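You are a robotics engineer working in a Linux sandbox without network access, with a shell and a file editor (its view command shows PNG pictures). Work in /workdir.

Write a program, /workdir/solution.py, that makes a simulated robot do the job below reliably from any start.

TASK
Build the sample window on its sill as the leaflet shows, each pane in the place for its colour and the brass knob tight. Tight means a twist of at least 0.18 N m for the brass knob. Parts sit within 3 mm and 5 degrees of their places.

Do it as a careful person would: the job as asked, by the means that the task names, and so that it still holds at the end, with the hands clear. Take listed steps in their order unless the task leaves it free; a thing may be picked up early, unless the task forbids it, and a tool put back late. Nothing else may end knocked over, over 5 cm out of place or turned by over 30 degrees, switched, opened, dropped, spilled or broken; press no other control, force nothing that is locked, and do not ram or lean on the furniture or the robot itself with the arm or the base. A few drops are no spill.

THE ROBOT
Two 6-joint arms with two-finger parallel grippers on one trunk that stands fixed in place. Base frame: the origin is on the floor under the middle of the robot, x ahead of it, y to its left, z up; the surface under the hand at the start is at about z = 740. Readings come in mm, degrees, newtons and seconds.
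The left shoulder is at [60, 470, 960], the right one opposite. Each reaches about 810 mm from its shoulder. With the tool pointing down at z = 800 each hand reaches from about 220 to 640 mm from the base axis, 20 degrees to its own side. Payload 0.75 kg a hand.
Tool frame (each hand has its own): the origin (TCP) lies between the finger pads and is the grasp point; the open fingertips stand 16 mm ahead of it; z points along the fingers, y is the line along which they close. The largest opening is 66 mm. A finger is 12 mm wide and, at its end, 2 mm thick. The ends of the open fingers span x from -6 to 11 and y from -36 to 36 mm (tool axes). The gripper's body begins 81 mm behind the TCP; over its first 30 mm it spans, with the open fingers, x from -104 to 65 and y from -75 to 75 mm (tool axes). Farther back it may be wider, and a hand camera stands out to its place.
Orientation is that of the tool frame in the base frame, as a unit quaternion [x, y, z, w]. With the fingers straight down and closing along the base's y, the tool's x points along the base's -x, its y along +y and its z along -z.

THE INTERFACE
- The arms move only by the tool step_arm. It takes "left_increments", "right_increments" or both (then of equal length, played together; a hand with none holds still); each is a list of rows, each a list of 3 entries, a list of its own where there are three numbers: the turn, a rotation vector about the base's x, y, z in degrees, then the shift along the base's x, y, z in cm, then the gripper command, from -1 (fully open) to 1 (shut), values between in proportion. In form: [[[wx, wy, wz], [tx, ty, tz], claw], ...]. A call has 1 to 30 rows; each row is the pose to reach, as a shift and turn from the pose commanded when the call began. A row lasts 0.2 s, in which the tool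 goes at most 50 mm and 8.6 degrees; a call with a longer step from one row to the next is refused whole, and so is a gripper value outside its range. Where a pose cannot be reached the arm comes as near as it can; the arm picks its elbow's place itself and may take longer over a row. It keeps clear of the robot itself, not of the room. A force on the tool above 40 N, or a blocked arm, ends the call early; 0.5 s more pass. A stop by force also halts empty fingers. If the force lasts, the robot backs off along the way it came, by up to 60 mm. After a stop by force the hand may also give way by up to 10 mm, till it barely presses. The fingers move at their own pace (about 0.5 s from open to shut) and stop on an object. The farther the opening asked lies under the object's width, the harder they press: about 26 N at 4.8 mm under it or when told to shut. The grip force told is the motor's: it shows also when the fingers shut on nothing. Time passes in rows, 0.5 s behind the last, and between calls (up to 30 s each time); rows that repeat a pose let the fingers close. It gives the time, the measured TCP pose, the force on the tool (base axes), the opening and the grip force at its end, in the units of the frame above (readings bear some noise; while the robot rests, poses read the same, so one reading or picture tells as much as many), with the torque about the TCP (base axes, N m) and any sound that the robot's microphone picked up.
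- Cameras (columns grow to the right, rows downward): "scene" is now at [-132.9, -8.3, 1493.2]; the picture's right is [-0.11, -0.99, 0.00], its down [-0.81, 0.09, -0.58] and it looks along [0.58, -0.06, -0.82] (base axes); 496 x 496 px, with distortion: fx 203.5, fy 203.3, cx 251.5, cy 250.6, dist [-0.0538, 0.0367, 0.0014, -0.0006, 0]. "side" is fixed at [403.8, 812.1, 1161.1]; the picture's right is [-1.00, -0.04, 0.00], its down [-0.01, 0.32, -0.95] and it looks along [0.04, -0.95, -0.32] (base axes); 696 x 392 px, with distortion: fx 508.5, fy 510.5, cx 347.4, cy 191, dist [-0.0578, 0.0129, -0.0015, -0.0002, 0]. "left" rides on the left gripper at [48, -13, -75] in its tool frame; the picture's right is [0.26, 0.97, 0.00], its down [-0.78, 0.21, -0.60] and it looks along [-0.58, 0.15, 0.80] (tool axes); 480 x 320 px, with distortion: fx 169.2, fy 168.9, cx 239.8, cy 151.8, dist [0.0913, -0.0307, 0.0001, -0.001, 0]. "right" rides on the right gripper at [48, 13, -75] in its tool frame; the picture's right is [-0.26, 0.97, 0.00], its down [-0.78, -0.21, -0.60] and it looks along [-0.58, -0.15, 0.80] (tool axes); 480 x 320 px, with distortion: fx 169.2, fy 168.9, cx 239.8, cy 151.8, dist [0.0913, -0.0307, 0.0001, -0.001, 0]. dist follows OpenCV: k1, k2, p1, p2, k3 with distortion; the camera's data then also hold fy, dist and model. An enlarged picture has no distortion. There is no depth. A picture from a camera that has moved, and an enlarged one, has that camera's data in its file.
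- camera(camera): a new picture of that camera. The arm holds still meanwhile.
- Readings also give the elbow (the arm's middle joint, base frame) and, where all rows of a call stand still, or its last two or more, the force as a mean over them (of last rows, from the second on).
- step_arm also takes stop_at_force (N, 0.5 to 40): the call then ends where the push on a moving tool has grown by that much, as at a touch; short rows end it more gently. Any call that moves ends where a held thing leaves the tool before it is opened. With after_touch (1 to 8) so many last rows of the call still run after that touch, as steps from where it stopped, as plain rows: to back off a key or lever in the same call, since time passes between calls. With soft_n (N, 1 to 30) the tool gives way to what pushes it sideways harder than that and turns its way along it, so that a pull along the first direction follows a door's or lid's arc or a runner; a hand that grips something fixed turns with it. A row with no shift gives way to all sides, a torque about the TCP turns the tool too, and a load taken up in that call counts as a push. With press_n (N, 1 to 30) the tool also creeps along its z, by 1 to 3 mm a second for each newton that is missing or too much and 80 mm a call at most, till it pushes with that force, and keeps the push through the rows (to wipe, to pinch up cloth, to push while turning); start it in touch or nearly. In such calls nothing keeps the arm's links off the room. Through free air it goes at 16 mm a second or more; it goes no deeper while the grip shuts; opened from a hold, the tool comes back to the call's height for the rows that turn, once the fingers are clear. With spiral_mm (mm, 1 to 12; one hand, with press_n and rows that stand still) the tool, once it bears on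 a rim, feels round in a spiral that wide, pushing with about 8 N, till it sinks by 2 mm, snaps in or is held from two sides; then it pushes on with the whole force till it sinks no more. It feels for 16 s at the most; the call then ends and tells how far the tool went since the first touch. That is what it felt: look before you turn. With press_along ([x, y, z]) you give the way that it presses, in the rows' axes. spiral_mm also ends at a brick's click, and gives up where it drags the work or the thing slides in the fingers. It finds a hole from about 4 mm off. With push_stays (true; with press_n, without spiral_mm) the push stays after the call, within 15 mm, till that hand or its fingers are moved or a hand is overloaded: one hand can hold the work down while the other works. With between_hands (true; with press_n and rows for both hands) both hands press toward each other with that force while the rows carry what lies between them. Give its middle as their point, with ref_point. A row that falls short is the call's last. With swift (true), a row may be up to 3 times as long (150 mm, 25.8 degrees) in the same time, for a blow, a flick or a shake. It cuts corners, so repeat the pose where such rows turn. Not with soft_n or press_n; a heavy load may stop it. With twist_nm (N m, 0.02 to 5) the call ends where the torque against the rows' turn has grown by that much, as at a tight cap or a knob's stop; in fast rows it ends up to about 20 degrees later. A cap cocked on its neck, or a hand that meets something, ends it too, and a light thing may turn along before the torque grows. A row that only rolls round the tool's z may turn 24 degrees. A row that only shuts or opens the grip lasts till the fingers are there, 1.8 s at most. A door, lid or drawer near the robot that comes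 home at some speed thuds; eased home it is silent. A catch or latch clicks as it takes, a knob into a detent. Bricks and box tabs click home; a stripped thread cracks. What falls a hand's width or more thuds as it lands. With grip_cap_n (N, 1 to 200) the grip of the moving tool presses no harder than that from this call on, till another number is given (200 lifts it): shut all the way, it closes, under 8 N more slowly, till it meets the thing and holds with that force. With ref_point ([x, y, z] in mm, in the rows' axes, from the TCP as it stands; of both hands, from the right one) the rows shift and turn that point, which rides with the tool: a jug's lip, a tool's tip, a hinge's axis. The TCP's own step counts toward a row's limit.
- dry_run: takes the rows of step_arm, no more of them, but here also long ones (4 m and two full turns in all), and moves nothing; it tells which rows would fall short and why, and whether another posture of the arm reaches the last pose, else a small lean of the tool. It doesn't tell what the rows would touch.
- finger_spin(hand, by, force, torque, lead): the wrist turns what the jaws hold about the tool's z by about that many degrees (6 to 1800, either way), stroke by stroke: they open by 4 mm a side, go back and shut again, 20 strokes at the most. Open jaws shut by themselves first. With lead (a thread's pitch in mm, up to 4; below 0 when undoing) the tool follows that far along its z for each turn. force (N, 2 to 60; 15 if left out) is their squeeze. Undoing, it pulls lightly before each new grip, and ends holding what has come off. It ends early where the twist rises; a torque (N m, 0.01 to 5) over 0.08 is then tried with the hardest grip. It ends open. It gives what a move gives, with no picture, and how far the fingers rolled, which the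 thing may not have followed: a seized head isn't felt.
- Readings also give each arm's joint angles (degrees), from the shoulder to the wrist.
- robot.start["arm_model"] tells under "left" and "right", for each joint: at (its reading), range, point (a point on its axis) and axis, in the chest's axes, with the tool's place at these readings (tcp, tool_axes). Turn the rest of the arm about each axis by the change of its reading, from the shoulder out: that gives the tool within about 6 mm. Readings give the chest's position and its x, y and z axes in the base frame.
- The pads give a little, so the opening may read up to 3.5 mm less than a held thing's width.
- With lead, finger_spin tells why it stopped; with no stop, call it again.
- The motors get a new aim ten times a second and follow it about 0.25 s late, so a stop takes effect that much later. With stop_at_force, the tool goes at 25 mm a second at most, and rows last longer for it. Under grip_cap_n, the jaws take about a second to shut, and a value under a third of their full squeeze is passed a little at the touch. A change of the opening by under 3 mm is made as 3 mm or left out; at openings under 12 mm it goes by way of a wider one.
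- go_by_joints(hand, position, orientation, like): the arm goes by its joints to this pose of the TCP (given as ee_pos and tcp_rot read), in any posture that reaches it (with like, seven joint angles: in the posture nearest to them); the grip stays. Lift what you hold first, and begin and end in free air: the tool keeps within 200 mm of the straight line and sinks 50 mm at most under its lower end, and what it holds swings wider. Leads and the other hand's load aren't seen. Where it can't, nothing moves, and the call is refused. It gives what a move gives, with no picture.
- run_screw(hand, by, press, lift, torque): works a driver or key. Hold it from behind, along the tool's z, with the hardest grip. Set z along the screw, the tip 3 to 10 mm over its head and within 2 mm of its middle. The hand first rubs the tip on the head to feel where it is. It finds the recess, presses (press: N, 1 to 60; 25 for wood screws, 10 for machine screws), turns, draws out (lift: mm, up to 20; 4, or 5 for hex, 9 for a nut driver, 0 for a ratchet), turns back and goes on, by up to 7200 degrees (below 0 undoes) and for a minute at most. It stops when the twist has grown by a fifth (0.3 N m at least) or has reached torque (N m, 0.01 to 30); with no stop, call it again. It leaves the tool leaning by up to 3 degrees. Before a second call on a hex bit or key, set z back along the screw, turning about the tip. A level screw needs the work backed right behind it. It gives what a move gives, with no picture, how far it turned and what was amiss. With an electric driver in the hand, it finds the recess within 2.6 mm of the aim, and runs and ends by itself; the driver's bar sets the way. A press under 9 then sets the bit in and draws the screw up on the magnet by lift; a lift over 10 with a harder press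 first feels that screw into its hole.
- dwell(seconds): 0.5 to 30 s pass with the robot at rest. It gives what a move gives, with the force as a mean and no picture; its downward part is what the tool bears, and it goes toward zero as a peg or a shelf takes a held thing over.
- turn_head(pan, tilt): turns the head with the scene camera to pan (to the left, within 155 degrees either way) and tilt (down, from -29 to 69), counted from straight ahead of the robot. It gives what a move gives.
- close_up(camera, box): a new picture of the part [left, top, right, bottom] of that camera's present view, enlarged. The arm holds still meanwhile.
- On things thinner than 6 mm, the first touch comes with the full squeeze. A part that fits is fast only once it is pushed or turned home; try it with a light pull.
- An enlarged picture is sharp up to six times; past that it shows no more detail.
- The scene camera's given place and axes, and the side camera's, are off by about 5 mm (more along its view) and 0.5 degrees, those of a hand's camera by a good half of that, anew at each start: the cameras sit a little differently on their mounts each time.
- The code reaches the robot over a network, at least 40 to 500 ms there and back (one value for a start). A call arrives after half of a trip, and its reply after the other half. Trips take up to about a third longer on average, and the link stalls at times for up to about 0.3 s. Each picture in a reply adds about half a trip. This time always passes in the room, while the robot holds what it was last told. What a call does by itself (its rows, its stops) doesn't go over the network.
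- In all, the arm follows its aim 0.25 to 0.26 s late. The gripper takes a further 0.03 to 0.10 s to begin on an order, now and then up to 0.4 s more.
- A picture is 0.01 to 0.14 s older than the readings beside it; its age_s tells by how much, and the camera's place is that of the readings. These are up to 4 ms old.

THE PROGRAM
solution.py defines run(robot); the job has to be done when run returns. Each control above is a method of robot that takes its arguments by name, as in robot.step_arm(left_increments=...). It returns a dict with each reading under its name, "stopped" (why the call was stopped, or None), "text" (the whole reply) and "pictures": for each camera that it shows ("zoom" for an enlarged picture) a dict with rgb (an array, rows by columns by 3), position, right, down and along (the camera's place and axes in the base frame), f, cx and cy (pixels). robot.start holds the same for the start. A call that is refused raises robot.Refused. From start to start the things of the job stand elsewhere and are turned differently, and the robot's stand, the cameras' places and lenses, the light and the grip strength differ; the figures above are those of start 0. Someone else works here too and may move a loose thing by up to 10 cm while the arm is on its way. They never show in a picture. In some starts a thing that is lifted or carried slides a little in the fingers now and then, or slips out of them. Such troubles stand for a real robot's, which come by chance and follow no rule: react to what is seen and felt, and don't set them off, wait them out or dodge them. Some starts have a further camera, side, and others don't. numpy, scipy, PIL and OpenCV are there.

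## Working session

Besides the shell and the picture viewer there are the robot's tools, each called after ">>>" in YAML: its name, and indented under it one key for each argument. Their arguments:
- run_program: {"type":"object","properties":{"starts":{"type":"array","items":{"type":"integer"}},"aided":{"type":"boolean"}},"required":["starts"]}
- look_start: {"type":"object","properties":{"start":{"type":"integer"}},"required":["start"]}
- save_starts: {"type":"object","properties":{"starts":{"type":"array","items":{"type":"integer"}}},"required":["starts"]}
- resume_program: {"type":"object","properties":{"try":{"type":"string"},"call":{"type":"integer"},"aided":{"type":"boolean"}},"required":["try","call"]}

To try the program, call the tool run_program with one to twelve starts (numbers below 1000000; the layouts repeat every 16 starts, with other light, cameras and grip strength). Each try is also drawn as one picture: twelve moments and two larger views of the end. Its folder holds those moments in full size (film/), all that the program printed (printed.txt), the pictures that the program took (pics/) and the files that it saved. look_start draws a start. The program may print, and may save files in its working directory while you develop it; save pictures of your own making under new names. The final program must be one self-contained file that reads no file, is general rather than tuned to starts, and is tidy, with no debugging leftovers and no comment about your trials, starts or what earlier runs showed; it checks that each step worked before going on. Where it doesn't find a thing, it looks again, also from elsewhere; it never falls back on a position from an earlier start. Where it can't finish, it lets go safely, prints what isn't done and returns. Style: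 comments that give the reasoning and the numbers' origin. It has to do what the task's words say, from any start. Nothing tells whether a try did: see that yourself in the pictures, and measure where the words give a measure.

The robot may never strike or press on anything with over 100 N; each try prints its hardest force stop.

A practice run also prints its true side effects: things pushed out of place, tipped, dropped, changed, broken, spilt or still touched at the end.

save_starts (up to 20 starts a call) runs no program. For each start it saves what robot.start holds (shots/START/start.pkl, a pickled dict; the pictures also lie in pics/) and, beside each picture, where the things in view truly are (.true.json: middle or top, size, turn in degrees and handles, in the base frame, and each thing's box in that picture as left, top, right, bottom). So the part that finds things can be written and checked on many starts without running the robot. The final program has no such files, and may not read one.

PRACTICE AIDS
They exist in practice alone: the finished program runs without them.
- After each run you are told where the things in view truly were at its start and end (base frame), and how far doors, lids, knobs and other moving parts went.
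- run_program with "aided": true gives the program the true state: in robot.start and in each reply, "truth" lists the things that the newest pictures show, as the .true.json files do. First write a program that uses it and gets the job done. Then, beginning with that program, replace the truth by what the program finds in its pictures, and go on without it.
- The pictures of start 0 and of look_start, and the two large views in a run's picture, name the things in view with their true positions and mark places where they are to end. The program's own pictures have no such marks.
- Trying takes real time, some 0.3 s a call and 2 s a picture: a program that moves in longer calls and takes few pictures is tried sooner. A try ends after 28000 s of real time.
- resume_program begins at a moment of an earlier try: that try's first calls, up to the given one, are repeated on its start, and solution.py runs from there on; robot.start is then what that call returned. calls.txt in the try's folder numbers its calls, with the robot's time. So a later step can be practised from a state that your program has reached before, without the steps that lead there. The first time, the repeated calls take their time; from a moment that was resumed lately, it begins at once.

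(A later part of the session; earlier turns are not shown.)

```bash
cd /workdir; cat src/d_world.py src/c_edges.py
```

```text
# ---------------------------------------------------------------- the estimate of robot and parts

# Errors of one arm and their size before any picture: its joints' zeros (the wrist's make up most
# of the stated 2 to 6 degrees), their give under gravity, their play (which changes with each
# move), the seat of its fingers and that of its camera.
ARM_ERRORS = {'zero': np.radians([1, .6, .6, 2, 2, 2.5]), 'flex': np.full(6, .4 * DEG), 'play': np.full(6, .07 * DEG),
              'tool': spread(.8, .3), 'mount': spread(2.2, .3)}
PADS = np.array([3, 0, -1.5, 0, -.3 * DEG, 0])  # "the tool" here is the TCP moved to the pads' middle line
PARTS = {'sill': 'sill', 'post block': 'post block', 'pane block': 'pane block', 'mullion': 'mullion',
         'near stile': 'stile', 'far stile': 'stile', 'first bar': 'bar', 'second bar': 'bar',
         'rail': 'rail', 'knob': 'knob', 'leaflet': 'leaflet', 'level': 'level', **{tint: tint for tint in OPACITY}}
STILES, BARS, OBSTACLES = ('far stile', 'near stile'), ('first bar', 'second bar'), {'leaflet', 'level'}
SEEN = .3  # of a part's edges 0.4 to 0.9 match where it is, and under 0.3 where it is not
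# How a part's edges fit some pictures: their points, the share matched, and a score that favours
# many matched lines over long ones, as it is the short ones that tell how far a part has slid.
Match = collections.namedtuple('Match', 'count share score', defaults=(0, 0, 0))


@functools.cache
def corners_of(name):
    return np.vstack([s.corners for s in SHAPES[PARTS[name]]])


@functools.cache
def middle_of(name):
    solids = SHAPES[PARTS[name]]
    return np.average([s.middle for s in solids], 0, [s.half.prod() for s in solids])


class World:
    """A Kalman filter over the robot's errors and the parts' poses.

    A part's pose is kept relative to its carrier: the table (None), a hand or another part.
    """

    def __init__(self):
        sizes = {'scene': spread(4, .5)}
        sizes.update({(hand, k): v for hand in SIDES for k, v in ARM_ERRORS.items()})
        self.errors = {key: np.zeros(6) for key in sizes}
        self.errors.update({(hand, 'tool'): PADS.copy() for hand in SIDES})
        sizes.update({name: spread(1, 1) for name in PARTS})
        self.slot = {key: slice(6 * i, 6 * i + 6) for i, key in enumerate(sizes)}
        self.cov = np.diag(np.concatenate(list(sizes.values())) ** 2)
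        self.carrier, self.relative, self.free_spots = {}, {}, []
        self.unsure = set()  # fallen parts that have been seen only from afar
        self.joints, self.opening, self.mount, self.scene_camera = {}, {}, {}, None
        self.table = box((330, 680), pm(480), (TABLE - 20, TABLE), 'table')  # within reach; measured later
        self.rng = np.random.default_rng(0)

    def snapshot(self):
        return {key: getattr(self, key).copy() for key in ('errors', 'cov', 'carrier', 'relative')}

    def restore(self, snapshot):
        vars(self).update({key: value.copy() for key, value in snapshot.items()})

    def bent_chain(self, hand, q):
        """The arm's true frames at these readings, the joints' motions and gravity's levers."""
        frames = chain(hand, q)
        axes = np.array([f[:3, 'xyz'.index(a)] for f, a in zip(frames, JOINT_AXES)])
        pivots = np.array([f[:3, 3] for f in frames[:6]])
        levers = np.cross(axes, backed(frames[6], HAND / 2)[:3, 3] - pivots)[:, 2] / 500
        e = {k: self.errors[hand, k] for k in ARM_ERRORS}
        *frames, tcp = chain(hand, q + e['zero'] + e['play'] + e['flex'] * levers)
        return frames + [tcp @ nudge(e['tool'])], np.c_[np.cross(pivots, axes), axes].T, levers

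    def locate(self, name, joints=None):
        """Pose of a hand or part, and its motion about the base origin per change of the state."""
        if name is None:
            return np.eye(4), np.zeros((6, len(self.cov)))
        if name in SIDES:
            frames, motions, levers = self.bent_chain(name, (joints or self.joints)[name])
            slopes = np.zeros((6, len(self.cov)))
            slopes[:, self.slot[name, 'tool']] = adjoint(frames[6])
            slopes[:, self.slot[name, 'zero']] = slopes[:, self.slot[name, 'play']] = motions
            slopes[:, self.slot[name, 'flex']] = motions * levers
            return frames[6], slopes
        pose, slopes = self.locate(self.carrier[name], joints)
        pose = pose @ self.relative[name]
        slopes[:, self.slot[name]] += adjoint(pose)
        return pose, slopes

    def camera(self, camera, joints=None):
        if camera == 'scene':
            key, (pose, slopes) = 'scene', self.locate(None)
            pose = self.scene_camera
        else:
            key, (pose, slopes) = (camera, 'mount'), self.locate(camera, joints)
            pose = pose @ inv(nudge(self.errors[camera, 'tool'])) @ self.mount[camera]
            slopes[:, self.slot[camera, 'tool']] = 0
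        pose = pose @ nudge(self.errors[key])
        slopes[:, self.slot[key]] += adjoint(pose)
        return pose, slopes

    def pose(self, name):
        return self.locate(name)[0]

    def doubt(self, name, against):
        """Standard deviations of a part's pose relative to another, in its own axes."""
        pose, slopes = self.locate(name)
        slopes = adjoint(inv(pose)) @ (slopes - self.locate(against)[1])
        return np.sqrt(np.diag(slopes @ self.cov @ slopes.T))

    def readings_for(self, hand, pose):
        """The joint readings at which the tool truly has this pose; NaN if it is too far."""
        q = inverse(hand, frame(10 * unit(shoulder(hand) - pose[:3, 3])) @ pose)  # a guess, surer in reach
        for _ in range(5):
            if np.isnan(q).any():
                break
            q = inverse(hand, pose @ inv(self.bent_chain(hand, q)[0][6]) @ forward(hand, q))
        return q

    def put(self, name, carrier, relative, sizes, about=np.eye(4)):
        """Starts a part's estimate afresh."""
        self.carrier[name], self.relative[name] = carrier, relative
        self.cov[self.slot[name]] = self.cov[:, self.slot[name]] = 0
        self.loosen(name, sizes, about)

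    def load_of(self, carrier):
        return [name for name, its in self.carrier.items() if its == carrier]

    def forget(self, name):
        for part in self.load_of(name):
            self.forget(part)
        del self.carrier[name], self.relative[name]

    def loosen(self, name, sizes, about=np.eye(4)):
        """Adds doubt to a part's pose, about and along the axes of a frame in the part."""
        root = adjoint(about) * sizes
        self.cov[self.slot[name], self.slot[name]] += root @ root.T

    def moved(self, hand, q):
        """Takes new joint readings; the farther the arm went, the less is known of its play."""
        if hand in self.joints:
            kept, slot = np.exp(-np.abs(q - self.joints[hand]).max() / (30 * DEG)), self.slot[hand, 'play']
            self.errors[hand, 'play'] *= kept
            self.cov[slot] *= kept
            self.cov[:, slot] *= kept
            self.cov[slot, slot] += np.diag(ARM_ERRORS['play'] ** 2 * (1 - kept ** 2))
        self.joints[hand] = q

    def held(self, hand):
        return next(iter(self.load_of(hand)), None)

    def pieces(self, names, joints=None):
        poses = {name: self.locate(name, joints)[0] for name in names}
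        return [(name, pose, s) for name, pose in poses.items() for s in SHAPES[PARTS[name]]]

    def scene(self, picture):
        """All that a picture may show, as (name, pose, solid)."""
        scene = [('table', np.eye(4), self.table), ('deck', np.eye(4), DECK)] + self.pieces(self.carrier, picture['joints'])
        for hand in SIDES:
            frames = self.bent_chain(hand, picture['joints'][hand])[0]
            own = hand == picture['camera']
            scene += [(hand if own and s.stuff == 'finger' else 'robot', pose, s)
                      for pose, s in fingers(frames[6], picture['opening'][hand], FINGER_SOLIDS)]
            if not own:
                scene += [('robot', frames[6], s) for s in HAND_BODY + [LENS_BOX[hand]]]
                scene += [('robot', frames[k], s) for k, s in ARM_LINKS.items()]
        return scene

    def measure(self, picture, names, root):
        """One picture's edge points as rows of the fit; root spans the present doubt."""
        camera, camera_slopes = self.camera(picture['camera'], picture['joints'])
        scene = self.scene(picture)
        edges = visible_edges(picture, camera, scene, names)
        if not len(edges['point']):
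            return None
        owners, push = np.array([name for name, _, _ in scene])[edges['piece']], edge_slopes(picture, camera, edges)
        slopes = -push @ camera_slopes
        for name in set(owners):
            slopes[owners == name] += push[owners == name] @ self.locate(name, picture['joints'])[1]
        # Points of one line share its error; the shapes themselves are good to some 0.15 mm.
        _, line, count = np.unique(edges['line'], return_inverse=True, return_counts=True)
        noise = np.hypot(.6, np.where(owners == picture['camera'], .6, .15) * norm(push[:, :3], 1))
        return (slopes, *edge_matches(picture, edges, norm(slopes @ root, 1)), count[line] ** -.5, noise, owners)

    def absorb(self, pictures, names=None):
        """Fits the state to the pictures. Gives the Match of each part with its load."""
        names = set(self.carrier) - OBSTACLES | set(SIDES) if names is None else set(names)
        root, seen = np.linalg.cholesky(self.cov), collections.defaultdict(Match)
        unroot, total, doubt = np.linalg.inv(root), np.zeros(len(root)), root
        groups = [np.linalg.qr((self.camera(c)[1] @ root).T)[0] for c in sorted({p['camera'] for p in pictures})]
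        keys = [(hand, 'mount') for hand in SIDES if hand in names] + [name for name in self.carrier if name in names]
        groups += [np.linalg.qr(unroot[:, self.slot[key]])[0] for key in keys]
        for attempt in range(6):
            rows = [r for r in (self.measure(p, names, doubt) for p in pictures) if r]
            if not rows:
                return seen
            slopes, offsets, weights, share, noise, owners = (np.concatenate(c) for c in zip(*rows))
            fit = EdgeFit(slopes @ root, offsets, weights, share, noise, -total)
            step, information, matched = fit.solve(groups if attempt == 0 else [], self.rng)
            total += step
            change = root @ step
            for key in self.errors:
                self.errors[key] = self.errors[key] + change[self.slot[key]]
            for name in self.relative:
                self.relative[name] = self.relative[name] @ nudge(change[self.slot[name]])
            doubt = root @ np.linalg.cholesky(np.linalg.inv(information))
            if np.percentile(np.abs(fit.slopes @ step), 98) < 1.5:
                break
        self.cov = doubt @ doubt.T
        for name in names:
            its = np.isin(owners, [name, *self.load_of(name)])
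            if its.any():
                weight = share[its] ** 1.5
                seen[name] = Match(its.sum(), matched[its].mean(), weight @ (matched[its] - SEEN - .05) / np.sqrt(weight.sum()))
        return seen
# ---------------------------------------------------------------- edges in pictures

def camera_pose(picture):
    axes = np.array([picture['right'], picture['down'], picture['along']]).T
    return frame(picture['position'], Rotation.from_matrix(axes).as_matrix())


def project(picture, camera, points):
    seen = apply(inv(camera), points)
    return seen[..., :2] / np.maximum(seen[..., 2:], 1e-3) * picture['f'] + [picture['cx'], picture['cy']]


def rays(picture, camera, pixels):
    flat = (pixels - [picture['cx'], picture['cy']]) / picture['f']
    ways = np.c_[flat, np.ones(len(flat))] @ camera[:3, :3].T
    return ways / norm(ways, 1)[:, None]


def cast(scene, eye, ways):
    """Traces rays through (name, pose, solid) pieces.

    Gives depth, piece and normal of the first hit, the colour seen, and the first opaque piece.
    """
    count = len(ways)
    depth, piece, normal = np.full((2, count), np.inf), np.full((2, count), -1), np.zeros((2, count, 3))
    for k, (_, pose, solid) in enumerate(scene):
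        centre = apply(pose, solid.middle) - eye
        near = np.flatnonzero(centre @ centre - (ways @ centre) ** 2 < solid.half @ solid.half)
        if not len(near):
            continue
        faces = solid.planes[:, :3] @ pose[:3, :3].T
        slant = ways[near] @ faces.T
        slant[np.abs(slant) < 1e-12] = 1e-12
        along = -(solid.planes[:, 3] + faces @ (eye - pose[:3, 3])) / slant
        entries = np.where(slant < 0, along, -np.inf)
        entry, layer = entries.max(1), int(solid.stuff in OPACITY)
        hit = (entry < np.where(slant > 0, along, np.inf).min(1)) & (entry > 0) & (entry < depth[layer, near])
        i = near[hit]
        depth[layer, i], piece[layer, i], normal[layer, i] = entry[hit], k, faces[entries.argmax(1)[hit]]
    glass = depth[1] < depth[0]
    colours = np.array([COLOURS[s.stuff] for _, _, s in scene] + [COLOURS['unknown']], float)
    cover = (np.array([OPACITY.get(s.stuff, 1) for _, _, s in scene] + [0])[piece[1]] * glass)[:, None]
    colour = colours[piece[0]] * (.74 + .26 * normal[0, :, 2:]) * (1 - cover) + .85 * cover * colours[piece[1]]
    first = glass.astype(int), np.arange(count)
    return depth[first], piece[first], normal[first], colour, piece[0]


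def edge_points(picture, camera, scene, names, spacing=7):
    """Points on the named things' edges, spacing pixels apart: place, direction, piece, edge."""
    size, found = np.array(picture['rgb'].shape[1::-1]), [np.zeros((0, 8))]
    for k, (name, pose, solid) in enumerate(scene):
        if name not in names:
            continue
        corners = apply(pose, solid.corners)
        depth, pixels = apply(inv(camera), corners)[:, 2], project(picture, camera, corners)
        if depth.max() < 10 or depth.min() > 10 and ((pixels.max(0) < 0) | (pixels.min(0) > size)).any():
            continue
        for e, (a, b) in enumerate(solid.edges):
            length = norm(pixels[a] - pixels[b])
            if length < 2.5:
                continue
            n = int(np.clip(length / spacing, 1, 300))
            t = (np.arange(n) + .5) / n
            if min(depth[a], depth[b]) > 10:
                t = t * depth[a] / (t * depth[a] + (1 - t) * depth[b])
            line = corners[b] - corners[a]
            found.append(np.c_[corners[a] + t[:, None] * line, np.tile([*unit(line), k, e], (n, 1))])
    found = np.vstack(found)
    pixels = project(picture, camera, found[:, :3])
    ahead = apply(inv(camera), found[:, :3])[:, 2] > 15
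    return found[ahead & (pixels > 5).all(1) & (pixels < size - 6).all(1)]


def visible_edges(picture, camera, scene, names):
    """Those edge points that should show, with their pixel, normal and expected colour step."""
    found = edge_points(picture, camera, scene, names)
    points, own, eye = found[:, :3], found[:, 6].astype(int), camera[:3, 3]
    pixels = project(picture, camera, points)
    along = project(picture, camera, points + .1 * found[:, 3:6]) - pixels
    across = along[:, ::-1] * [1, -1] / (norm(along, 1)[:, None] + 1e-12)
    # Four rays across each point tell what lies on both sides, and whether that is wide enough.
    probes = np.vstack([pixels + k * across for k in (-2.5, -.3, .3, 2.5)])
    depth, piece, normal, colour, behind = (a.reshape(4, len(points), *a.shape[1:])
                                            for a in cast(scene, eye, rays(picture, camera, probes)))
    distance = norm(points - eye, 1)
    close = .5 + 6 * distance / picture['f']
    labels = {}
    surface = np.array([labels.setdefault((n, s.stuff), len(labels)) for n, _, s in scene] + [-1])[piece]
    stuffs = np.array([s.stuff for _, _, s in scene] + ['unknown'])
    facing = (normal[:-1] * normal[1:]).sum(2)
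    same = surface[1] == surface[2]
    jump = np.abs(np.minimum(depth[1], 1e5) - np.minimum(depth[2], 1e5)) > 2 * close
    shows = (((piece[1:3] == own) & (np.abs(depth[1:3] - distance) < close)).any(0)
             & (depth[1:3].min(0) > distance - close) & (surface[0] == surface[1]) & (surface[2] == surface[3])
             & (~same | ((facing[1] < .75) | jump) & (facing[0] > .9) & (facing[2] > .9) & (stuffs[own] != 'finger'))
             & ~(stuffs[piece] == 'robot').any(0))
    edges = dict(point=points, pixel=pixels, across=across, piece=own, line=own * 1000 + found[:, 7],
                 step=np.log(colour[3] / colour[0]), vague=(stuffs[behind] == 'unknown').any(0))
    return {k: v[shows] for k, v in edges.items()}


# Log colour as brightness, red against blue, and green against both.
OPPONENTS = np.array([[1, 1, 1], [1.5, 0, -1.5], [-1, 2, -1]]).T / 3


def edge_matches(picture, edges, doubt, keep=5):
    """The likeliest picture edges across each point (doubt: pixels): offsets and weights."""
    reach = int(np.clip(3 * doubt.max() + 2, 5, 70))
    steps = np.arange(-reach - 3, reach + 4.)
    line = edges['pixel'][:, None] + steps[:, None] * edges['across'][:, None]
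    along, image, profile = edges['across'][:, None, ::-1] * [1, -1], picture['rgb'].astype(np.float32), 0
    for k in range(-2, 3):
        at = (line + k * along).astype(np.float32)
        profile += cv2.remap(image, at[..., 0], at[..., 1], cv2.INTER_LINEAR, borderMode=cv2.BORDER_REPLICATE) / 5
    slope = norm(profile[:, 3:-1] - profile[:, 1:-3], 2)
    before, here, after = slope[:, :-2], slope[:, 1:-1], slope[:, 2:]
    offset = steps[3:-3] + .5 * (before - after) / np.minimum(before - 2 * here + after, -1e-6)
    log = np.log(profile + 6)
    step = (log[:, 5:-1] + log[:, 6:] - log[:, 1:-5] - log[:, :-6]) / 2 @ OPPONENTS
    expected = (edges['step'] @ OPPONENTS)[:, None]
    # Shading changes brightness much more than hue; an unknown background leaves both open.
    width = ([.25, .06, .04] + [.25, .35, .35] * np.abs(expected) + edges['vague'][:, None, None] * [.6, .4, .3])
    contrast = norm(step * [1, 2, 2], 2)
    weight = ((here > before) & (here >= after)) * np.exp(-.5 * (((step - expected) / width) ** 2).sum(2))
    weight *= contrast ** 2 / (contrast ** 2 + .08 ** 2) * here ** 2 / (here ** 2 + 8 ** 2)
    best = np.argsort(-weight * np.exp(-.5 * (steps[3:-3] / (2 * doubt[:, None] + 3)) ** 2), 1)[:, :keep]
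    return np.take_along_axis(offset, best, 1), np.take_along_axis(weight, best, 1)


def edge_slopes(picture, camera, edges):
    """How far each point moves across its edge (pixels) per small motion about the base origin."""
    seen, across = apply(inv(camera), edges['point']), edges['across']
    push = np.c_[across, -(across * seen[:, :2]).sum(1) / seen[:, 2]] * picture['f'] / seen[:, 2:] @ camera[:3, :3].T
    return np.c_[push, np.cross(edges['point'], push)]


class EdgeFit:
    """Robust fit of a state with unit prior to edge points that each have several matches."""
    STRAY = .03  # weight of the guess that none of a point's matches is its edge

    def __init__(self, slopes, offsets, weights, share, noise, prior):
        self.slopes, self.offsets, self.weights = slopes, offsets, weights
        self.share, self.noise, self.prior = share, noise, prior

    def likeness(self, moved, width, rows=slice(None)):
        return self.weights[rows] * np.exp(-.5 * ((moved[..., None] - self.offsets[rows]) / width[:, None]) ** 2)

    def merit(self, moved, width, rows=slice(None)):
        return (self.share[rows] * np.log1p(self.likeness(moved, width, rows).sum(-1) / self.STRAY)).sum(-1)

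    def value(self, state):
        return self.merit(self.slopes @ state, 1.5 * self.noise) - .5 * norm(state - self.prior) ** 2

    def settle(self, state, blurs):
        """Reweighted least squares from coarse to fine: state, information, matched share."""
        for blur in blurs:
            width = np.hypot(self.noise, blur)
            trust = self.likeness(self.slopes @ state, width)
            trust /= trust.sum(1, keepdims=True) + self.STRAY
            gain = self.share / width ** 2
            information = np.eye(len(state)) + (self.slopes.T * gain * trust.sum(1)) @ self.slopes
            state = np.linalg.solve(information, self.prior + self.slopes.T @ (gain * (trust * self.offsets).sum(1)))
        return state, information, trust.sum(1)

    def solve(self, groups, rng):
        """Settles from where it stands, then from random starts within each group of directions."""
        best = self.settle(np.zeros(len(self.prior)), (2, 1.4, 1, .5, 0, 0))
        for ways in groups:
            slopes = self.slopes @ ways
            doubt = norm(slopes, 1)
            rows = rng.permutation(np.flatnonzero(doubt > 1.5))[:250]
            if len(rows) < 5:
                continue
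            start, tries = best[0], rng.normal(size=(1200, ways.shape[1])) * rng.uniform(.3, 1.5, (1200, 1))
            merits = self.merit(self.slopes[rows] @ start + tries @ slopes[rows].T,
                                np.hypot(self.noise, .25 * doubt)[rows], rows) - .5 * (tries ** 2).sum(1)
            for k in np.argsort(-merits)[:5]:
                found = self.settle(start + ways @ tries[k], [b * doubt for b in (.25, .18, .12, .07, .04, .02, 0, 0)])
                if self.value(found[0]) > self.value(best[0]):
                    best = found
        return best
```

```bash
cd /workdir; cat src/f_find.py; cat dev/t_a.py; cat dev/devtools.py; cat dev/pics.py; cat dev/v.sh; cat dev/ed.py
```

```text
# ---------------------------------------------------------------- finding things

# Each material's colour against the table's, as in OPPONENTS: mean and spread of its lit and of
# its shaded faces, measured in pictures under different lights.
TONES = {'table': [((0, 0, 0), (.12, .015, .012)), ((-.3, .01, 0), (.25, .03, .02))],
         'white': [((.55, .03, .015), (.15, .03, .02)), ((-.05, .06, .01), (.3, .025, .015)),
                   ((.55, -.08, .07), (.15, .05, .04))],  # overexposed under warm light
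         'wood': [((-.07, .32, .03), (.15, .04, .02)), ((-.7, .29, .02), (.25, .05, .025))],
         'brass': [((-.1, .35, .125), (.4, .07, .03))], 'red': [((-.4, .45, -.25), (.45, .12, .06))],
         'bronze': [((-.35, .3, .03), (.15, .12, .025))], 'green': [((-.22, .08, .18), (.15, .12, .03))],
         'blue': [((-.15, -.18, -.06), (.13, .1, .03))], 'frosted': [((.33, .025, 0), (.1, .025, .015))],
         'dark': [((-1, .1, .01), (.45, .15, .03))]}
TONES['glass'] = [mode for tint in OPACITY for mode in TONES[tint]]
ANY_TONE = .1  # density of a colour that belongs to none of them (print, glints, edges)
# Heights of the things' origins over the table as they stand on it.
STANDING = {'leaflet': 0, 'level': 0, 'sill': 30, 'post block': 28, 'pane block': 20, 'rail': 9, 'bar': 8, 'knob': 0}
SLOTS = {'post block': [frame((0, y, 0)) for y in (-70, 0, 70)],
         'pane block': [frame((0, y, 21)) for y in (-75, -25, 25, 75)]}
LOADS = {'post block': ('near stile', 'mullion', 'far stile'), 'pane block': tuple(OPACITY)}
# What is seen of the pane block is mostly its panes, in any order; the posts differ by their pins.
GUISES = {**SHAPES, 'leaflet': [loft([(pm(210), (-96, -95), 0), (pm(210), (73, 74), 245)], 'white')],
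          'post block': SHAPES['post block'] + [box(pm(13), pm(12, y), (0, POST), 'white') for y in (-70, 0, 70)],
          'pane block': [box(pm(65), (-100, -75), (-20, 0), 'wood')]
          + [box(pm(55), pm(2.5, y), (0, 57), 'glass') for y in (-75, -25, 25, 75)]
          + [box(pm(5, x), (-75, 100), (-20, 0), 'wood') for x in (-60, 60)]}
MARKS = {**SHAPES, 'stile': SHAPES['stile'][3:4], 'mullion': SHAPES['mullion'][3:4]}
# The sides on which a fallen part may lie, and the turns of it that only its edges tell apart.
FALLS = {'knob': turns('y', 0, 180) + [way @ turn('y', np.pi / 2) for way in ROUND],
         'bar': turns('x', 0, 90), 'rail': turns('x', 0, 90),
         'stile': turns('y', 90, -90), 'mullion': turns('y', 90, -90), **{tint: turns('x', 90, 45, -45) for tint in OPACITY}}
SPINS = {'stile': turns('z', 0, 90, 180, 270), 'mullion': turns('z', 0, 90), 'rail': turns('x', 0, 180)}


def lying(name, side):
    """The pose in which a part, turned onto this side, lies on z = 0 with its middle over the origin."""
    return frame(-np.r_[apply(side, middle_of(name))[:2], apply(side, corners_of(name))[:, 2].min()]) @ side


class Skin:
    """Points spread evenly over a shape's outer faces, with normals, materials and area each."""

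    def __init__(self, solids, count):
        rng, solids = np.random.default_rng(0), [s for s in solids if s.stuff in TONES]
        hulls = [ConvexHull(s.corners) for s in solids]
        triangles = np.vstack([h.points[h.simplices] for h in hulls])
        owners = np.concatenate([[list(TONES).index(s.stuff)] * len(h.simplices) for s, h in zip(solids, hulls)])
        areas = norm(np.cross(triangles[:, 1] - triangles[:, 0], triangles[:, 2] - triangles[:, 0]), 1) / 2
        k = np.searchsorted(np.cumsum(areas), (np.arange(count) + .5) / count * areas.sum())
        points = (rng.dirichlet(np.ones(3), count)[..., None] * triangles[k]).sum(1)
        normals = np.vstack([h.equations[:, :3] for h in hulls])[k]
        outer = ~np.any([(np.c_[points + .5 * normals, np.ones(count)] @ s.planes.T < 0).all(1) for s in solids], 0)
        self.points, self.normals, self.stuffs, self.area = points[outer], normals[outer], owners[k][outer], areas.sum() / count


class Sight:
    """A picture held against the known scene: how much likelier each pixel is for each material."""

    def __init__(self, world, picture, fine):
        self.picture = picture
        self.shrink = shrink = 1 if fine or picture['f'] < 400 else 2
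        self.camera = world.camera(picture['camera'], picture['joints'])[0]
        self.size = np.array(picture['rgb'].shape[1::-1]) // shrink
        small = cv2.resize(picture['rgb'].astype(np.float32), tuple(self.size.tolist()), interpolation=cv2.INTER_AREA)
        self.ways = rays(picture, self.camera, (np.indices(self.size[::-1]).reshape(2, -1).T[:, ::-1] + .5) * shrink - .5)
        scene = world.scene(picture)
        self.depth, piece = cast(scene, self.camera[:3, 3], self.ways)[:2]
        known = np.array([list(TONES).index(s.stuff if s.stuff in TONES else 'dark') for _, _, s in scene] + [-1])[piece]
        tones = np.log(small.reshape(-1, 3) + 6) @ OPPONENTS
        # The table fills most of where it is expected, so its median gives exposure and cast.
        self.usable = (known == 0).sum() > 300
        tones -= np.median(tones[known == 0], 0) if self.usable else 0
        self.brightness = tones[:, 0]
        densities = [sum(np.exp(-.5 * (((tones - mean) / size) ** 2).sum(1)) / np.prod(size) for mean, size in modes)
                     / len(modes) / (2 * np.pi) ** 1.5 for modes in TONES.values()]
        self.likely = np.log1p(np.array(densities, np.float32) / ANY_TONE)
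        self.gain = self.likely - np.where(known < 0, 3, self.likely[known, np.arange(len(known))])
        self.beyond = known < 0

    def index(self, points):
        """The pixel of each point, and whether it shows there: in view and behind nothing known."""
        pixels = np.floor((project(self.picture, self.camera, points) + .5) / self.shrink)
        shown = ((pixels >= 0) & (pixels < self.size)).all(-1)
        index = np.where(shown, pixels[..., 1] * self.size[0] + pixels[..., 0], 0).astype(int)
        return index, shown & (norm(points - self.camera[:3, 3], -1) < self.depth[index] + 12)

    def groove(self, pose):
        """How much darker a post at this pose is where its groove should be, on top and down the side."""
        facing = apply(inv(pose), self.camera[:3, 3])[0] > 100
        line = np.array([(10, 0, POST)] * 2 + [(13, 0, z) for z in (110, 120, 130, 140) if facing])
        index, shown = self.index(apply(pose, line + np.array([(0, -7.5, 0), (0, 0, 0), (0, 7.5, 0)])[:, None]))
        return ((.5, -1, .5) @ self.brightness[index] - .2) @ shown.all(0)

    def hints(self, stuff, height):
        """Where pixels of this material that nothing known explains meet a level plane."""
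        chosen = (self.gain[stuff] > 2) & (self.ways[:, 2] < -.1) & (~self.beyond | (height > TABLE + 100))
        along = (height - self.camera[2, 3]) / self.ways[chosen, 2]
        return (self.camera[:3, 3] + along[:, None] * self.ways[chosen])[along < self.depth[chosen] + 12]


def judge(sights, skin, poses):
    """For a thing at each pose: its gain summed over its solid angle, that angle, and the share shown."""
    if len(poses) > 500:
        return np.hstack([judge(sights, skin, poses[k:k + 500]) for k in range(0, len(poses), 500)])
    axes, sums, views = poses[:, :3, :3].transpose(0, 2, 1), 0, 0
    points, normals = skin.points @ axes + poses[:, None, :3, 3], skin.normals @ axes
    for sight in sights:
        back = sight.camera[:3, 3] - points
        index, shown = sight.index(points)
        distance = norm(back, 2)
        facing = np.maximum((normals * back).sum(2), 0) / distance * shown
        angle = facing * skin.area / distance ** 2
        sums = sums + np.array([angle * sight.gain[skin.stuffs, index], angle, facing / len(skin.points)])
        views = views + (facing > 0)
    return (sums / np.maximum(views, 1)).sum(2) if sights else np.zeros((3, len(poses)))


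def first_of_each(cells):
    return np.sort(np.unique(cells, axis=0, return_index=True)[1])


class Finder:
    """Finds things by the colours that they would give the pictures; the edge fit then refines."""

    def __init__(self, world):
        self.world = world

    def sights(self, pictures, fine=False):
        return [s for s in (Sight(self.world, p, fine) for p in pictures) if s.usable]

    def table(self, pictures):
        """Measures the table top as the largest patch of its colour, and notes spots free on it."""
        cells = np.stack(np.meshgrid(np.arange(170, 1200, 10), np.arange(-900, 901, 10), [TABLE], indexing='ij'), -1)[:, :, 0]
        bare = np.zeros(cells.shape[:2], bool)
        for sight in self.sights(pictures):
            index, shown = sight.index(cells)
            bare |= shown & (sight.likely[0, index] > 6.5)
        patches = ndimage.label(ndimage.binary_opening(bare, np.ones((3, 3))))[0]
        top = patches == 1 + np.bincount(patches.ravel(), minlength=2)[1:].argmax()
        if top.sum() < 1000:
            raise Setback('the table is not in sight')
        xs, ys = cells[top.sum(1) > 20, 0, 0], cells[0, top.sum(0) > 15, 1]
        self.world.table = box((xs[0], xs[-1]), (ys[0], ys[-1]), (TABLE - 20, TABLE), 'table')
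        spots = cells[::3, ::4][ndimage.binary_erosion(top, np.ones((5, 5)))[::3, ::4], :2]
        self.world.free_spots = sorted(spots[norm(spots - (300, 0), 1) < 350], key=lambda p: norm(p - (300, 0)))

    def relief(self):
        """A map, in 2 mm cells, of the height of the table and of what stands on it."""
        heights = np.full((600, 900), TABLE, np.float32)
        names = [n for n, carrier in self.world.carrier.items() if carrier not in SIDES and n != 'leaflet']
        for corners in sorted((apply(pose, s.corners) for _, pose, s in self.world.pieces(names)), key=lambda c: c[:, 2].max()):
            cells = np.round(corners[:, 1::-1] / 2 + (450, 0)).astype(np.int32)
            cv2.fillConvexPoly(heights, cv2.convexHull(cells), float(corners[:, 2].max()))
        return ndimage.grey_erosion(heights, 3)

    def search(self, name, pictures, rests, guise, ghosts=(), fallen=False):
        """(gain, pose) of an unknown thing for each rest in which something is like it, the best first.

        rests: the ways that it may lie, each within a quarter turn; guise: its (pose, solid) pieces;
        ghosts: poses at which it only seemed to be; fallen: it may lie or lean on other things.
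        """
        rng, sights, solids = self.world.rng, self.sights(pictures), [Solid(apply(p, s.corners), s.stuff) for p, s in guise]
        rough, fine, found, table = Skin(solids, 150), Skin(solids, 700), [], self.world.table
        stuff, relief = np.bincount(rough.stuffs).argmax(), self.relief()
        outline = np.vstack([rough.points] + [s.corners for s in solids])

        def poses(states, rest):
            """A state is a place on the table, a yaw, and two angles of lean."""
            out = np.tile(np.eye(4), (len(states), 1, 1))
            out[:, :3, :3] = Rotation.from_euler('ZYX', states[:, 2:]).as_matrix()
            out[:, :2, 3], out[:, 2, 3] = states[:, :2], TABLE
            out = out @ rest
            if fallen:
                points = outline @ out[:, :3, :3].transpose(0, 2, 1) + out[:, None, :3, 3]
                cells = np.clip(points[..., :2] / 2 + (.5, 450.5), 0, np.subtract(relief.shape, 1)).astype(int)
                out[:, 2, 3] += (relief[cells[..., 0], cells[..., 1]] - points[..., 2]).max(1)
            return out

        # The leaflet's white margin would pass for a bar, so the obstacles' feet are shunned as well.
        shunned = [(pose, s.half[:2] + 35 * (not fallen)) for _, pose, s in self.world.pieces(OBSTACLES & set(self.world.carrier))]
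        shunned += [(pose, 40) for pose in ghosts]

        def allowed(states):
            places = np.c_[states[:, :2], np.full(len(states), TABLE)]
            good = (np.abs(places - table.middle)[:, :2] < table.half[:2] + 5).all(1)
            for pose, half in shunned:
                good &= (np.abs(apply(inv(pose), places)[:, :2]) > half).any(1)
            return states[good]

        for rest in rests:
            points = apply(rest, rough.points[rough.stuffs == stuff])
            length, height = np.ptp(points, axis=0).max(), TABLE + points[:, 2].mean()
            hints = np.vstack([np.zeros((0, 3))] + [s.hints(stuff, height + up) for s in sights for up in (0, 25)[:1 + fallen]])
            hints = rng.permutation(allowed(hints[:, :2]))
            hints = hints[first_of_each(hints // (length / 20 + 3))][:500]
            if not len(hints):
                continue
            turning, leaning = name != 'knob', fallen and name != 'knob'  # its colours show only a blob
            wobble = np.r_[1, 1, max(.6 * DEG, 2 / length) * np.array([turning, leaning, leaning])]
            states = np.array([(*p, yaw * DEG, 0, 0) for p in hints for yaw in (range(-85, 90, 10) if turning else [0])])
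            for size in np.repeat((12, 8, 5, 3, 2, 1.5, 1, 0), 1 + 2 * leaning):
                states = states[np.argsort(-judge(sights, rough if size > 4 else fine, poses(states, rest))[0])]
                best = states[first_of_each(states / (1, 1, DEG, DEG, DEG) // (2 * size + .1))[:30]]
                states = allowed(np.vstack([best, np.repeat(best, 10, 0) + rng.normal(size=(10 * len(best), 5)) * size * wobble]))
            gain, angle, share = judge(sights, fine, poses(best[:1], rest))[:, 0]
            print('   search', name, round(gain / (angle + 1e-9), 1), round(share, 2))
            # Things in plain view gain 3 to 6 a pixel, and show a quarter of their skin.
            if gain > 1.8 * angle and share > .08:
                found.append((gain, poses(best[:1], rest)[0]))
        return sorted(found, key=lambda f: -f[0])

    def find(self, names, pictures):
        """Enters in the estimate those of these unknown things that the pictures show standing.

        The one that explains most goes first, so that no small thing is seen in a large one.
        """
        gains, ghosts = {name: np.inf for name in names if PARTS[name] in STANDING}, {name: [] for name in names}
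        while gains:
            name = max(gains, key=gains.get)
            # Half a turn changes no thing's look, so its own y is taken to point away from the robot.
            rests = [frame((0, 0, STANDING[PARTS[name]])) @ turn('z', -np.pi / 2)]
            found = self.search(name, pictures, rests, [(np.eye(4), s) for s in GUISES[PARTS[name]]], ghosts[name])
            gains[name], pose = found[0] if found else (0, None)
            if pose is None or gains[name] == max(gains.values()):
                ghosts[name].append(pose)
                if pose is None or self.enter(name, pose, pictures) or len(ghosts[name]) > 2:
                    del gains[name]

    def lock_on(self, hand, looks):
        """Fits an arm's errors, still degrees wide, to its first looks (lists of pictures).

        The fingers are fitted to all looks at once, as a dark background misleads in a single one.
        The first look may lock on wrong edges too. Then under 0.55 of all edges match, else over
        0.6, so the fit is begun from each look in turn.
        """
        world, now, results = self.world, self.world.joints[hand], []
        world.absorb(sum(looks, []), [hand])
        before = world.snapshot()
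        for first in range(len(looks)):
            world.restore(before)
            shares = []
            for pictures in looks[first:] + looks[:first]:
                world.moved(hand, pictures[0]['joints'][hand])
                seen = world.absorb(pictures, set(world.carrier) - OBSTACLES).values()
                shares.append(sum(m.count * m.share for m in seen) / max(1, sum(m.count for m in seen)))
            world.moved(hand, now)
            results.append((np.mean(shares), world.snapshot()))
            print('   lock', hand, np.array(shares))
            if min(shares) > .58 and np.mean(shares) > .67:
                break
        world.restore(max(results, key=lambda r: r[0])[1])

    def reconsider(self, name, pictures, guesses, favour=1.06):
        """Tries other poses of a part against pictures, and enters the best unless the present one is.

        A guess is the arguments of World.put. Gives the winner's Match.
        """
        world, before, results = self.world, self.world.snapshot(), []
        for guess in [None] * (name in world.carrier) + guesses:
            if guess:
                world.put(name, *guess)
            match = world.absorb(pictures)[name]
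            results.append((match.score * (1 if guess else favour), match, guess and (guess[0], world.relative[name], *guess[2:])))
            world.restore(before)
        print('   reconsider', name, ' '.join('%.1f(%d %.2f)' % (r[0], *r[1][:2]) for r in results))
        _, match, guess = max(results, key=lambda r: r[0], default=(0, Match(), None))
        if guess:
            world.put(name, *guess)
        return match

    def lies(self, name, pictures):
        """Guesses at a fallen part: on each of its sides, where its colours fit best."""
        world, before, kind = self.world, self.world.snapshot(), PARTS[name]
        if name in world.carrier:
            world.forget(name)
        found = self.search(name, pictures, [lying(name, side) for side in FALLS[kind]],
                            [(np.eye(4), s) for s in SHAPES[kind]], fallen=True)
        world.restore(before)
        return [(None, pose @ spin, spread(2.5, 3), frame(middle_of(name)))
                for gain, pose in found if gain > .7 * found[0][0] for spin in SPINS.get(kind, [np.eye(4)])]

    def recover(self, names, pictures):
        """Enters those of these lost things that the pictures show, however they lie."""
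        self.find([name for name in names if PARTS[name] not in FALLS], pictures)
        for name in names:
            if name not in self.world.carrier and PARTS[name] in FALLS:
                if self.reconsider(name, pictures, self.lies(name, pictures)).share > SEEN:
                    self.world.unsure.add(name)
                    self.world.absorb(pictures)
                elif name in self.world.carrier:
                    self.world.forget(name)

    def stayed(self, name, pictures):
        """Fits the estimate to pictures, and tells whether a thing on the table is where it was.

        Its colours may show it elsewhere; then the place where more of its edges match is kept.
        """
        world, was = self.world, self.world.pose(name)
        if name in world.unsure and any(p['camera'] in SIDES for p in pictures):
            world.unsure.remove(name)
            self.reconsider(name, pictures, self.lies(name, pictures), 1)
        before, here = world.snapshot(), world.pose(name)
        count, share, _ = world.absorb(pictures)[name]
        kept = world.snapshot()
        guise = [(inv(world.pose(name)) @ pose, s) for _, pose, s in world.pieces([name, *world.load_of(name)])]
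        world.forget(name)
        found = self.search(name, pictures, [frame((0, 0, here[2, 3] - TABLE), here[:3, :3])], guise)
        if not found and count > 10 and share < .45:
            if name == 'sill' or name in LOADS:  # too large to be lost, so merely hidden
                world.restore(before)
            return False
        for _, pose in found:
            world.restore(before)
            self.stand(name, pose)
            if world.absorb(pictures)[name].share > max(share + .06, .45):
                print('   MOVED', name, share, gap(was, world.pose(name)) / spread(1, 1))
                kept = world.snapshot()
        world.restore(kept)
        return norm(gap(was, world.pose(name)) / spread(8, 10 if name == 'knob' else 6)) < 1

    def stand(self, name, pose):
        """Enters a thing as lying on the table, which leaves only its place and yaw in doubt."""
        self.world.put(name, None, pose, np.full(6, 1e-3))
        self.world.loosen(name, spread((4, 4, .4), (.15, .15, 3)), frame(axes=pose[:3, :3].T))

    def enter(self, name, pose, pictures):
        """Fits a found thing's edges, or, if they are not there, drops it again and gives False."""
        world, before = self.world, self.world.snapshot()
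        self.stand(name, pose)
        if name in LOADS:
            self.load(name, pictures)
        elif name in OBSTACLES:
            world.absorb(pictures, [name])
        elif world.absorb(pictures)[name].share < (.4 if name == 'knob' else .55):
            print('   dropped', name)
            world.restore(before)
        return name in world.carrier

    def load(self, block, pictures):
        """Tells which part stands in which of a block's slots, and which way the stiles' grooves face."""
        world, names, slots, sights = self.world, LOADS[block], SLOTS[block], self.sights(pictures, True)
        gains = np.array([judge(sights, Skin(MARKS[PARTS[n]], 500), world.pose(block) @ np.array(slots))[0] for n in names])
        order = max(itertools.permutations(range(len(slots))), key=lambda o: gains[range(len(names)), o].sum())
        for name, k in zip(names, order):
            world.put(name, block, slots[k], spread((.6, .6, .3), (.7, .7, 1)))
        world.absorb(pictures)
        sights = self.sights(pictures, True)
        for name in set(names) & set(STILES):
            print('   groove',np.array([sum(s.groove(world.pose(name) @ way) for s in sights) for way in turns('z', 0, 180)]))
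            way = max(turns('z', 0, 180), key=lambda way: sum(s.groove(world.pose(name) @ way) for s in sights))
            world.put(name, block, world.relative[name] @ way, spread((.6, .6, .3), (.7, .7, 1)))

import traceback
def run(robot):
    tap = Tap(robot); TAP[0] = tap
    try:
        if STATE: job = load_state(tap, STATE)
        else:
            job = Job(tap); job.at = 0
        if 'prepare' in globals(): prepare(job)
        for k, (needed, *step) in enumerate(job.steps()):
            if k < job.at: continue
            if k >= UPTO: break
            job.at = k; save_state(job, tap, '%02d' % k)
            try: job.attempt(*step)
            except Setback as e:
                print('GAVE UP', e)
                if needed: break
        save_state(job, tap, 'end')
        if UPTO > 18: job.clear_up(); print('UNDONE', job.undone())
    except Exception: traceback.print_exc(file=__import__('sys').stdout)
    dump(tap); print('\n' * 3000)
# ---- development only
import pickle, copy, time, os
np.set_printoptions(precision=2, suppress=True, linewidth=200)
class Tap:
    def __init__(s, robot):
        s._r = robot; s.start = robot.start; s.Refused = robot.Refused; s.calls = []; s.n = 0
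    def __getattr__(s, k):
        f = getattr(s._r, k)
        def call(**a):
            r = f(**a); s.n += 1
            s.calls.append((k, a, {x: v for x, v in r.items() if x != 'pictures'}))
            extra = [x for x in r.get('text', '').split('\n') if x and not x.startswith(('left_', 'right_', 'clock', 'chest', 'head pan', 'left joints allow', 'right joints allow', 'stops so far'))] if k not in ('close_up', 'camera') else []
            if extra or r.get('stopped'): print('   #%d' % s.n, k, r.get('stopped'), extra)
            return r
        return call
LOOKS = []
def overlay(world, p, scale=1):
    cam = world.camera(p['camera'], p['joints'])[0]; sc = world.scene(p)
    im = cv2.resize(p['rgb'], None, fx=scale, fy=scale, interpolation=cv2.INTER_CUBIC).copy()
    e = visible_edges(p, cam, sc, set(world.carrier) | set(SIDES))
    for u in e['pixel']: cv2.circle(im, tuple(np.round(((u + .5) * scale - .5) * 8).astype(int).tolist()), 6, (255, 0, 0), -1, cv2.LINE_AA, 3)
    return im
_absorb = World.absorb
TAP = [None]
def absorb(self, pictures, names=None):
    before = copy.deepcopy({k: v.corners if k == 'table' else v for k, v in self.__dict__.items()}); t = time.process_time()
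    out = _absorb(self, pictures, names)
    t = time.process_time() - t
    if TAP[0] is not None:
        n = len(LOOKS); LOOKS.append(0)
        with open('looks.pkl', 'ab') as f: pickle.dump(dict(before=before, pictures=[dict(p, rgb=cv2.imencode('.png', p['rgb'], [16, 1])[1]) if not p.get('_seen') else p['_seen'] for p in pictures], names=names, call=TAP[0].n, out={k: tuple(v) for k, v in out.items()}), f)
        for k, p in enumerate(pictures): p.setdefault('_seen', (n, k))
        print('  look %d (#%d) %.1fs' % (n, TAP[0].n, t), ' '.join(p['camera'][0] for p in pictures), ', '.join('%s %d %.2f' % (k, *v[:2]) for k, v in sorted(out.items())))
        ims = [overlay(self, p) for p in pictures[:4]]; H = max(i.shape[0] for i in ims)
        cv2.imwrite('look%03d.jpg' % n, np.hstack([np.pad(i, ((0, H - i.shape[0]), (0, 4), (0, 0))) for i in ims])[..., ::-1], [1, 88])
    return out
World.absorb = absorb
def dump(tap, extra=None):
    pickle.dump(dict(calls=tap.calls, start=tap.start, extra=extra), open('log.pkl', 'wb'))
def at(x, y, z, yaw): return frame((x, y, z)) @ turn('z', yaw * DEG)
def from_truth(world, things):
    kind = {'window mullion': ('mullion', 768), 'frosted pane': ('frosted', 781), 'bronze pane': ('bronze', 781), 'tinted pane': ('blue', 781), 'solar pane': ('green', 781), 'head rail': ('rail', 749), 'brass knob': ('knob', 740), 'post block': ('post block', 768), 'window sill': ('sill', 770), 'pane block': ('pane block', 760)}
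    stiles = ['near stile', 'far stile']; bars = ['first bar', 'second bar']
    for t in sorted(things, key=lambda t: t['centre'][0]):
        if t['name'] == 'window stile': n, z = stiles.pop(0), 768
        elif t['name'] == 'glazing bar': n, z = bars.pop(0), 748
        elif t['name'] in kind: n, z = kind[t['name']]
        else: continue
        world.put(n, None, at(*t['centre'][:2], z, t['yaw']), spread((3, 3, .5), (.2, .2, 2)))
def desc(hand,g,pose):
    T=pose@g.pose; c=apply(g.pose,(0,0,PAD))
    return '%s w%d at(%d,%d) tilt %d az %d cam%s'%(hand[0].upper(),g.width,round(c[0]),round(c[2]),round(np.degrees(np.arccos(np.clip(-T[2,2],-1,1)))),round(np.degrees(np.arctan2(T[1,2],T[0,2]))),'up' if T[2,0]>.05 else 'dn' if T[2,0]<-.05 else '')
def which_layout(truth):
    c={t['name']:t['centre'] for t in truth}
    return min(LAY,key=lambda k:sum(norm(np.array(c[n][:2])-LAY[k][i][:2]) for i,n in enumerate(('window sill','post block','pane block')) if n in c))
def save_state(job, tap, label):
    d = dict(table=job.world.table.corners, seated={k: vars(v) for k, v in job.seats.items()}, world={k: v for k, v in job.world.__dict__.items() if k != 'table'}, rig={k: v for k, v in job.rig.__dict__.items() if k not in ('robot', 'world', 'reply')},
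             job={k: v for k, v in job.__dict__.items() if k not in ('robot', 'rig', 'world', 'planner', 'finder', 'seats')}, call=tap.n)
    d['rig']['lenses'] = {c: dict(p, rgb=np.broadcast_to(np.uint8(0), p['rgb'].shape).shape) for c, p in d['rig']['lenses'].items()}
    dump(tap); pickle.dump(d, open('state_%s.pkl' % label.replace(' ', '_'), 'wb')); print('== %s (call %d, %.0f s)' % (label, tap.n, job.rig.reply['clock']))
def load_state(tap, blob):
    import base64, zlib
    d = pickle.loads(zlib.decompress(base64.b64decode(blob))); job = Job.__new__(Job); rig = Rig.__new__(Rig); w = World(); w.__dict__.update(d['world'])
    rig.__dict__.update(d['rig']); rig.lenses = {c: dict(p, rgb=np.zeros(p['rgb'], np.uint8)) for c, p in rig.lenses.items()}
    rig.robot, rig.world = tap, w; job.__dict__.update(d['job']); job.robot, job.rig, job.world, job.planner = tap, rig, w, Planner(w); job.finder = Finder(w); w.table = Solid(d['table'], 'table'); job.seats = {k: Seat.__new__(Seat) for k in d['seated']}; [vars(job.seats[k]).update(v) for k, v in d['seated'].items()]; tap.n = d['call']
    rig.read(tap.dwell(seconds=.5)); return job

def load_log(d):
    L = pickle.load(open(d + '/log.pkl', 'rb'))
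    if 'looks' not in L:
        L['looks'] = looks = []
        with open(d + '/looks.pkl', 'rb') as f:
            while f.peek(1):
                k = pickle.load(f); k['pictures'] = [looks[p[0]]['pictures'][p[1]] if isinstance(p, tuple) else dict(p, rgb=cv2.imdecode(p['rgb'], 1)) for p in k['pictures']]; looks.append(k)
    return L
__name__='x'; exec(open('/workdir/dev/tr.py').read())
import json
def state_world(d,label):
    s=pickle.load(open('%s/state_%s.pkl'%(d,label),'rb')); w=World(); w.__dict__.update(s['world']); w.table=Solid(s['table'],'table'); return w
def raw(d,n):
    p=json.load(open('%s/pics/%03d_zoom.json'%(d,n))); p['rgb']=np.array(Image.open('%s/pics/%03d_zoom.png'%(d,n)).convert('RGB')); return p
def pics(d,w,ns,hand,opening):
    ps=[raw(d,n) for n in ns]
    for p in ps:
        p['camera']='scene' if p['rgb'].shape[0]>400 else hand
        if p['camera']==hand: w.moved(hand,inverse(hand,camera_pose(p)@inv(w.mount[hand]))); w.opening[hand]=opening
    return [dict(p,joints=dict(w.joints),opening=dict(w.opening)) for p in ps]
#!/bin/bash
# usage: v.sh DIR [from-step] [to-step] [all]
f=$1/printed.txt
awk -v a="${2:-0}" -v b="${3:-99}" '/^== /{s=($2=="end")?98:$2+0} (s>=a&&s<=b)' $f | grep -v '^$' | grep -v "None \['stops so far[^,]*, the hardest at [0-9]* N'\]" | if [ -z "$4" ]; then grep -v '^  look\|swoop\|seen\|search\|groove\|  q \[\|  width\|let go at'; else cat; fi | cut -c1-${W:-200}
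def edit(path, *pairs):
    path='/workdir/src/'+path if '/' not in path else path
    s=open(path).read()
    for a,b in pairs:
        if isinstance(a,tuple):
            i=s.index(a[0]); j=s.index(a[1],i) if a[1] else len(s); s=s[:i]+b+s[j:]
        else:
            assert s.count(a)==1,(path,a,s.count(a)); s=s.replace(a,b)
    open(path,'w').write(s)
```

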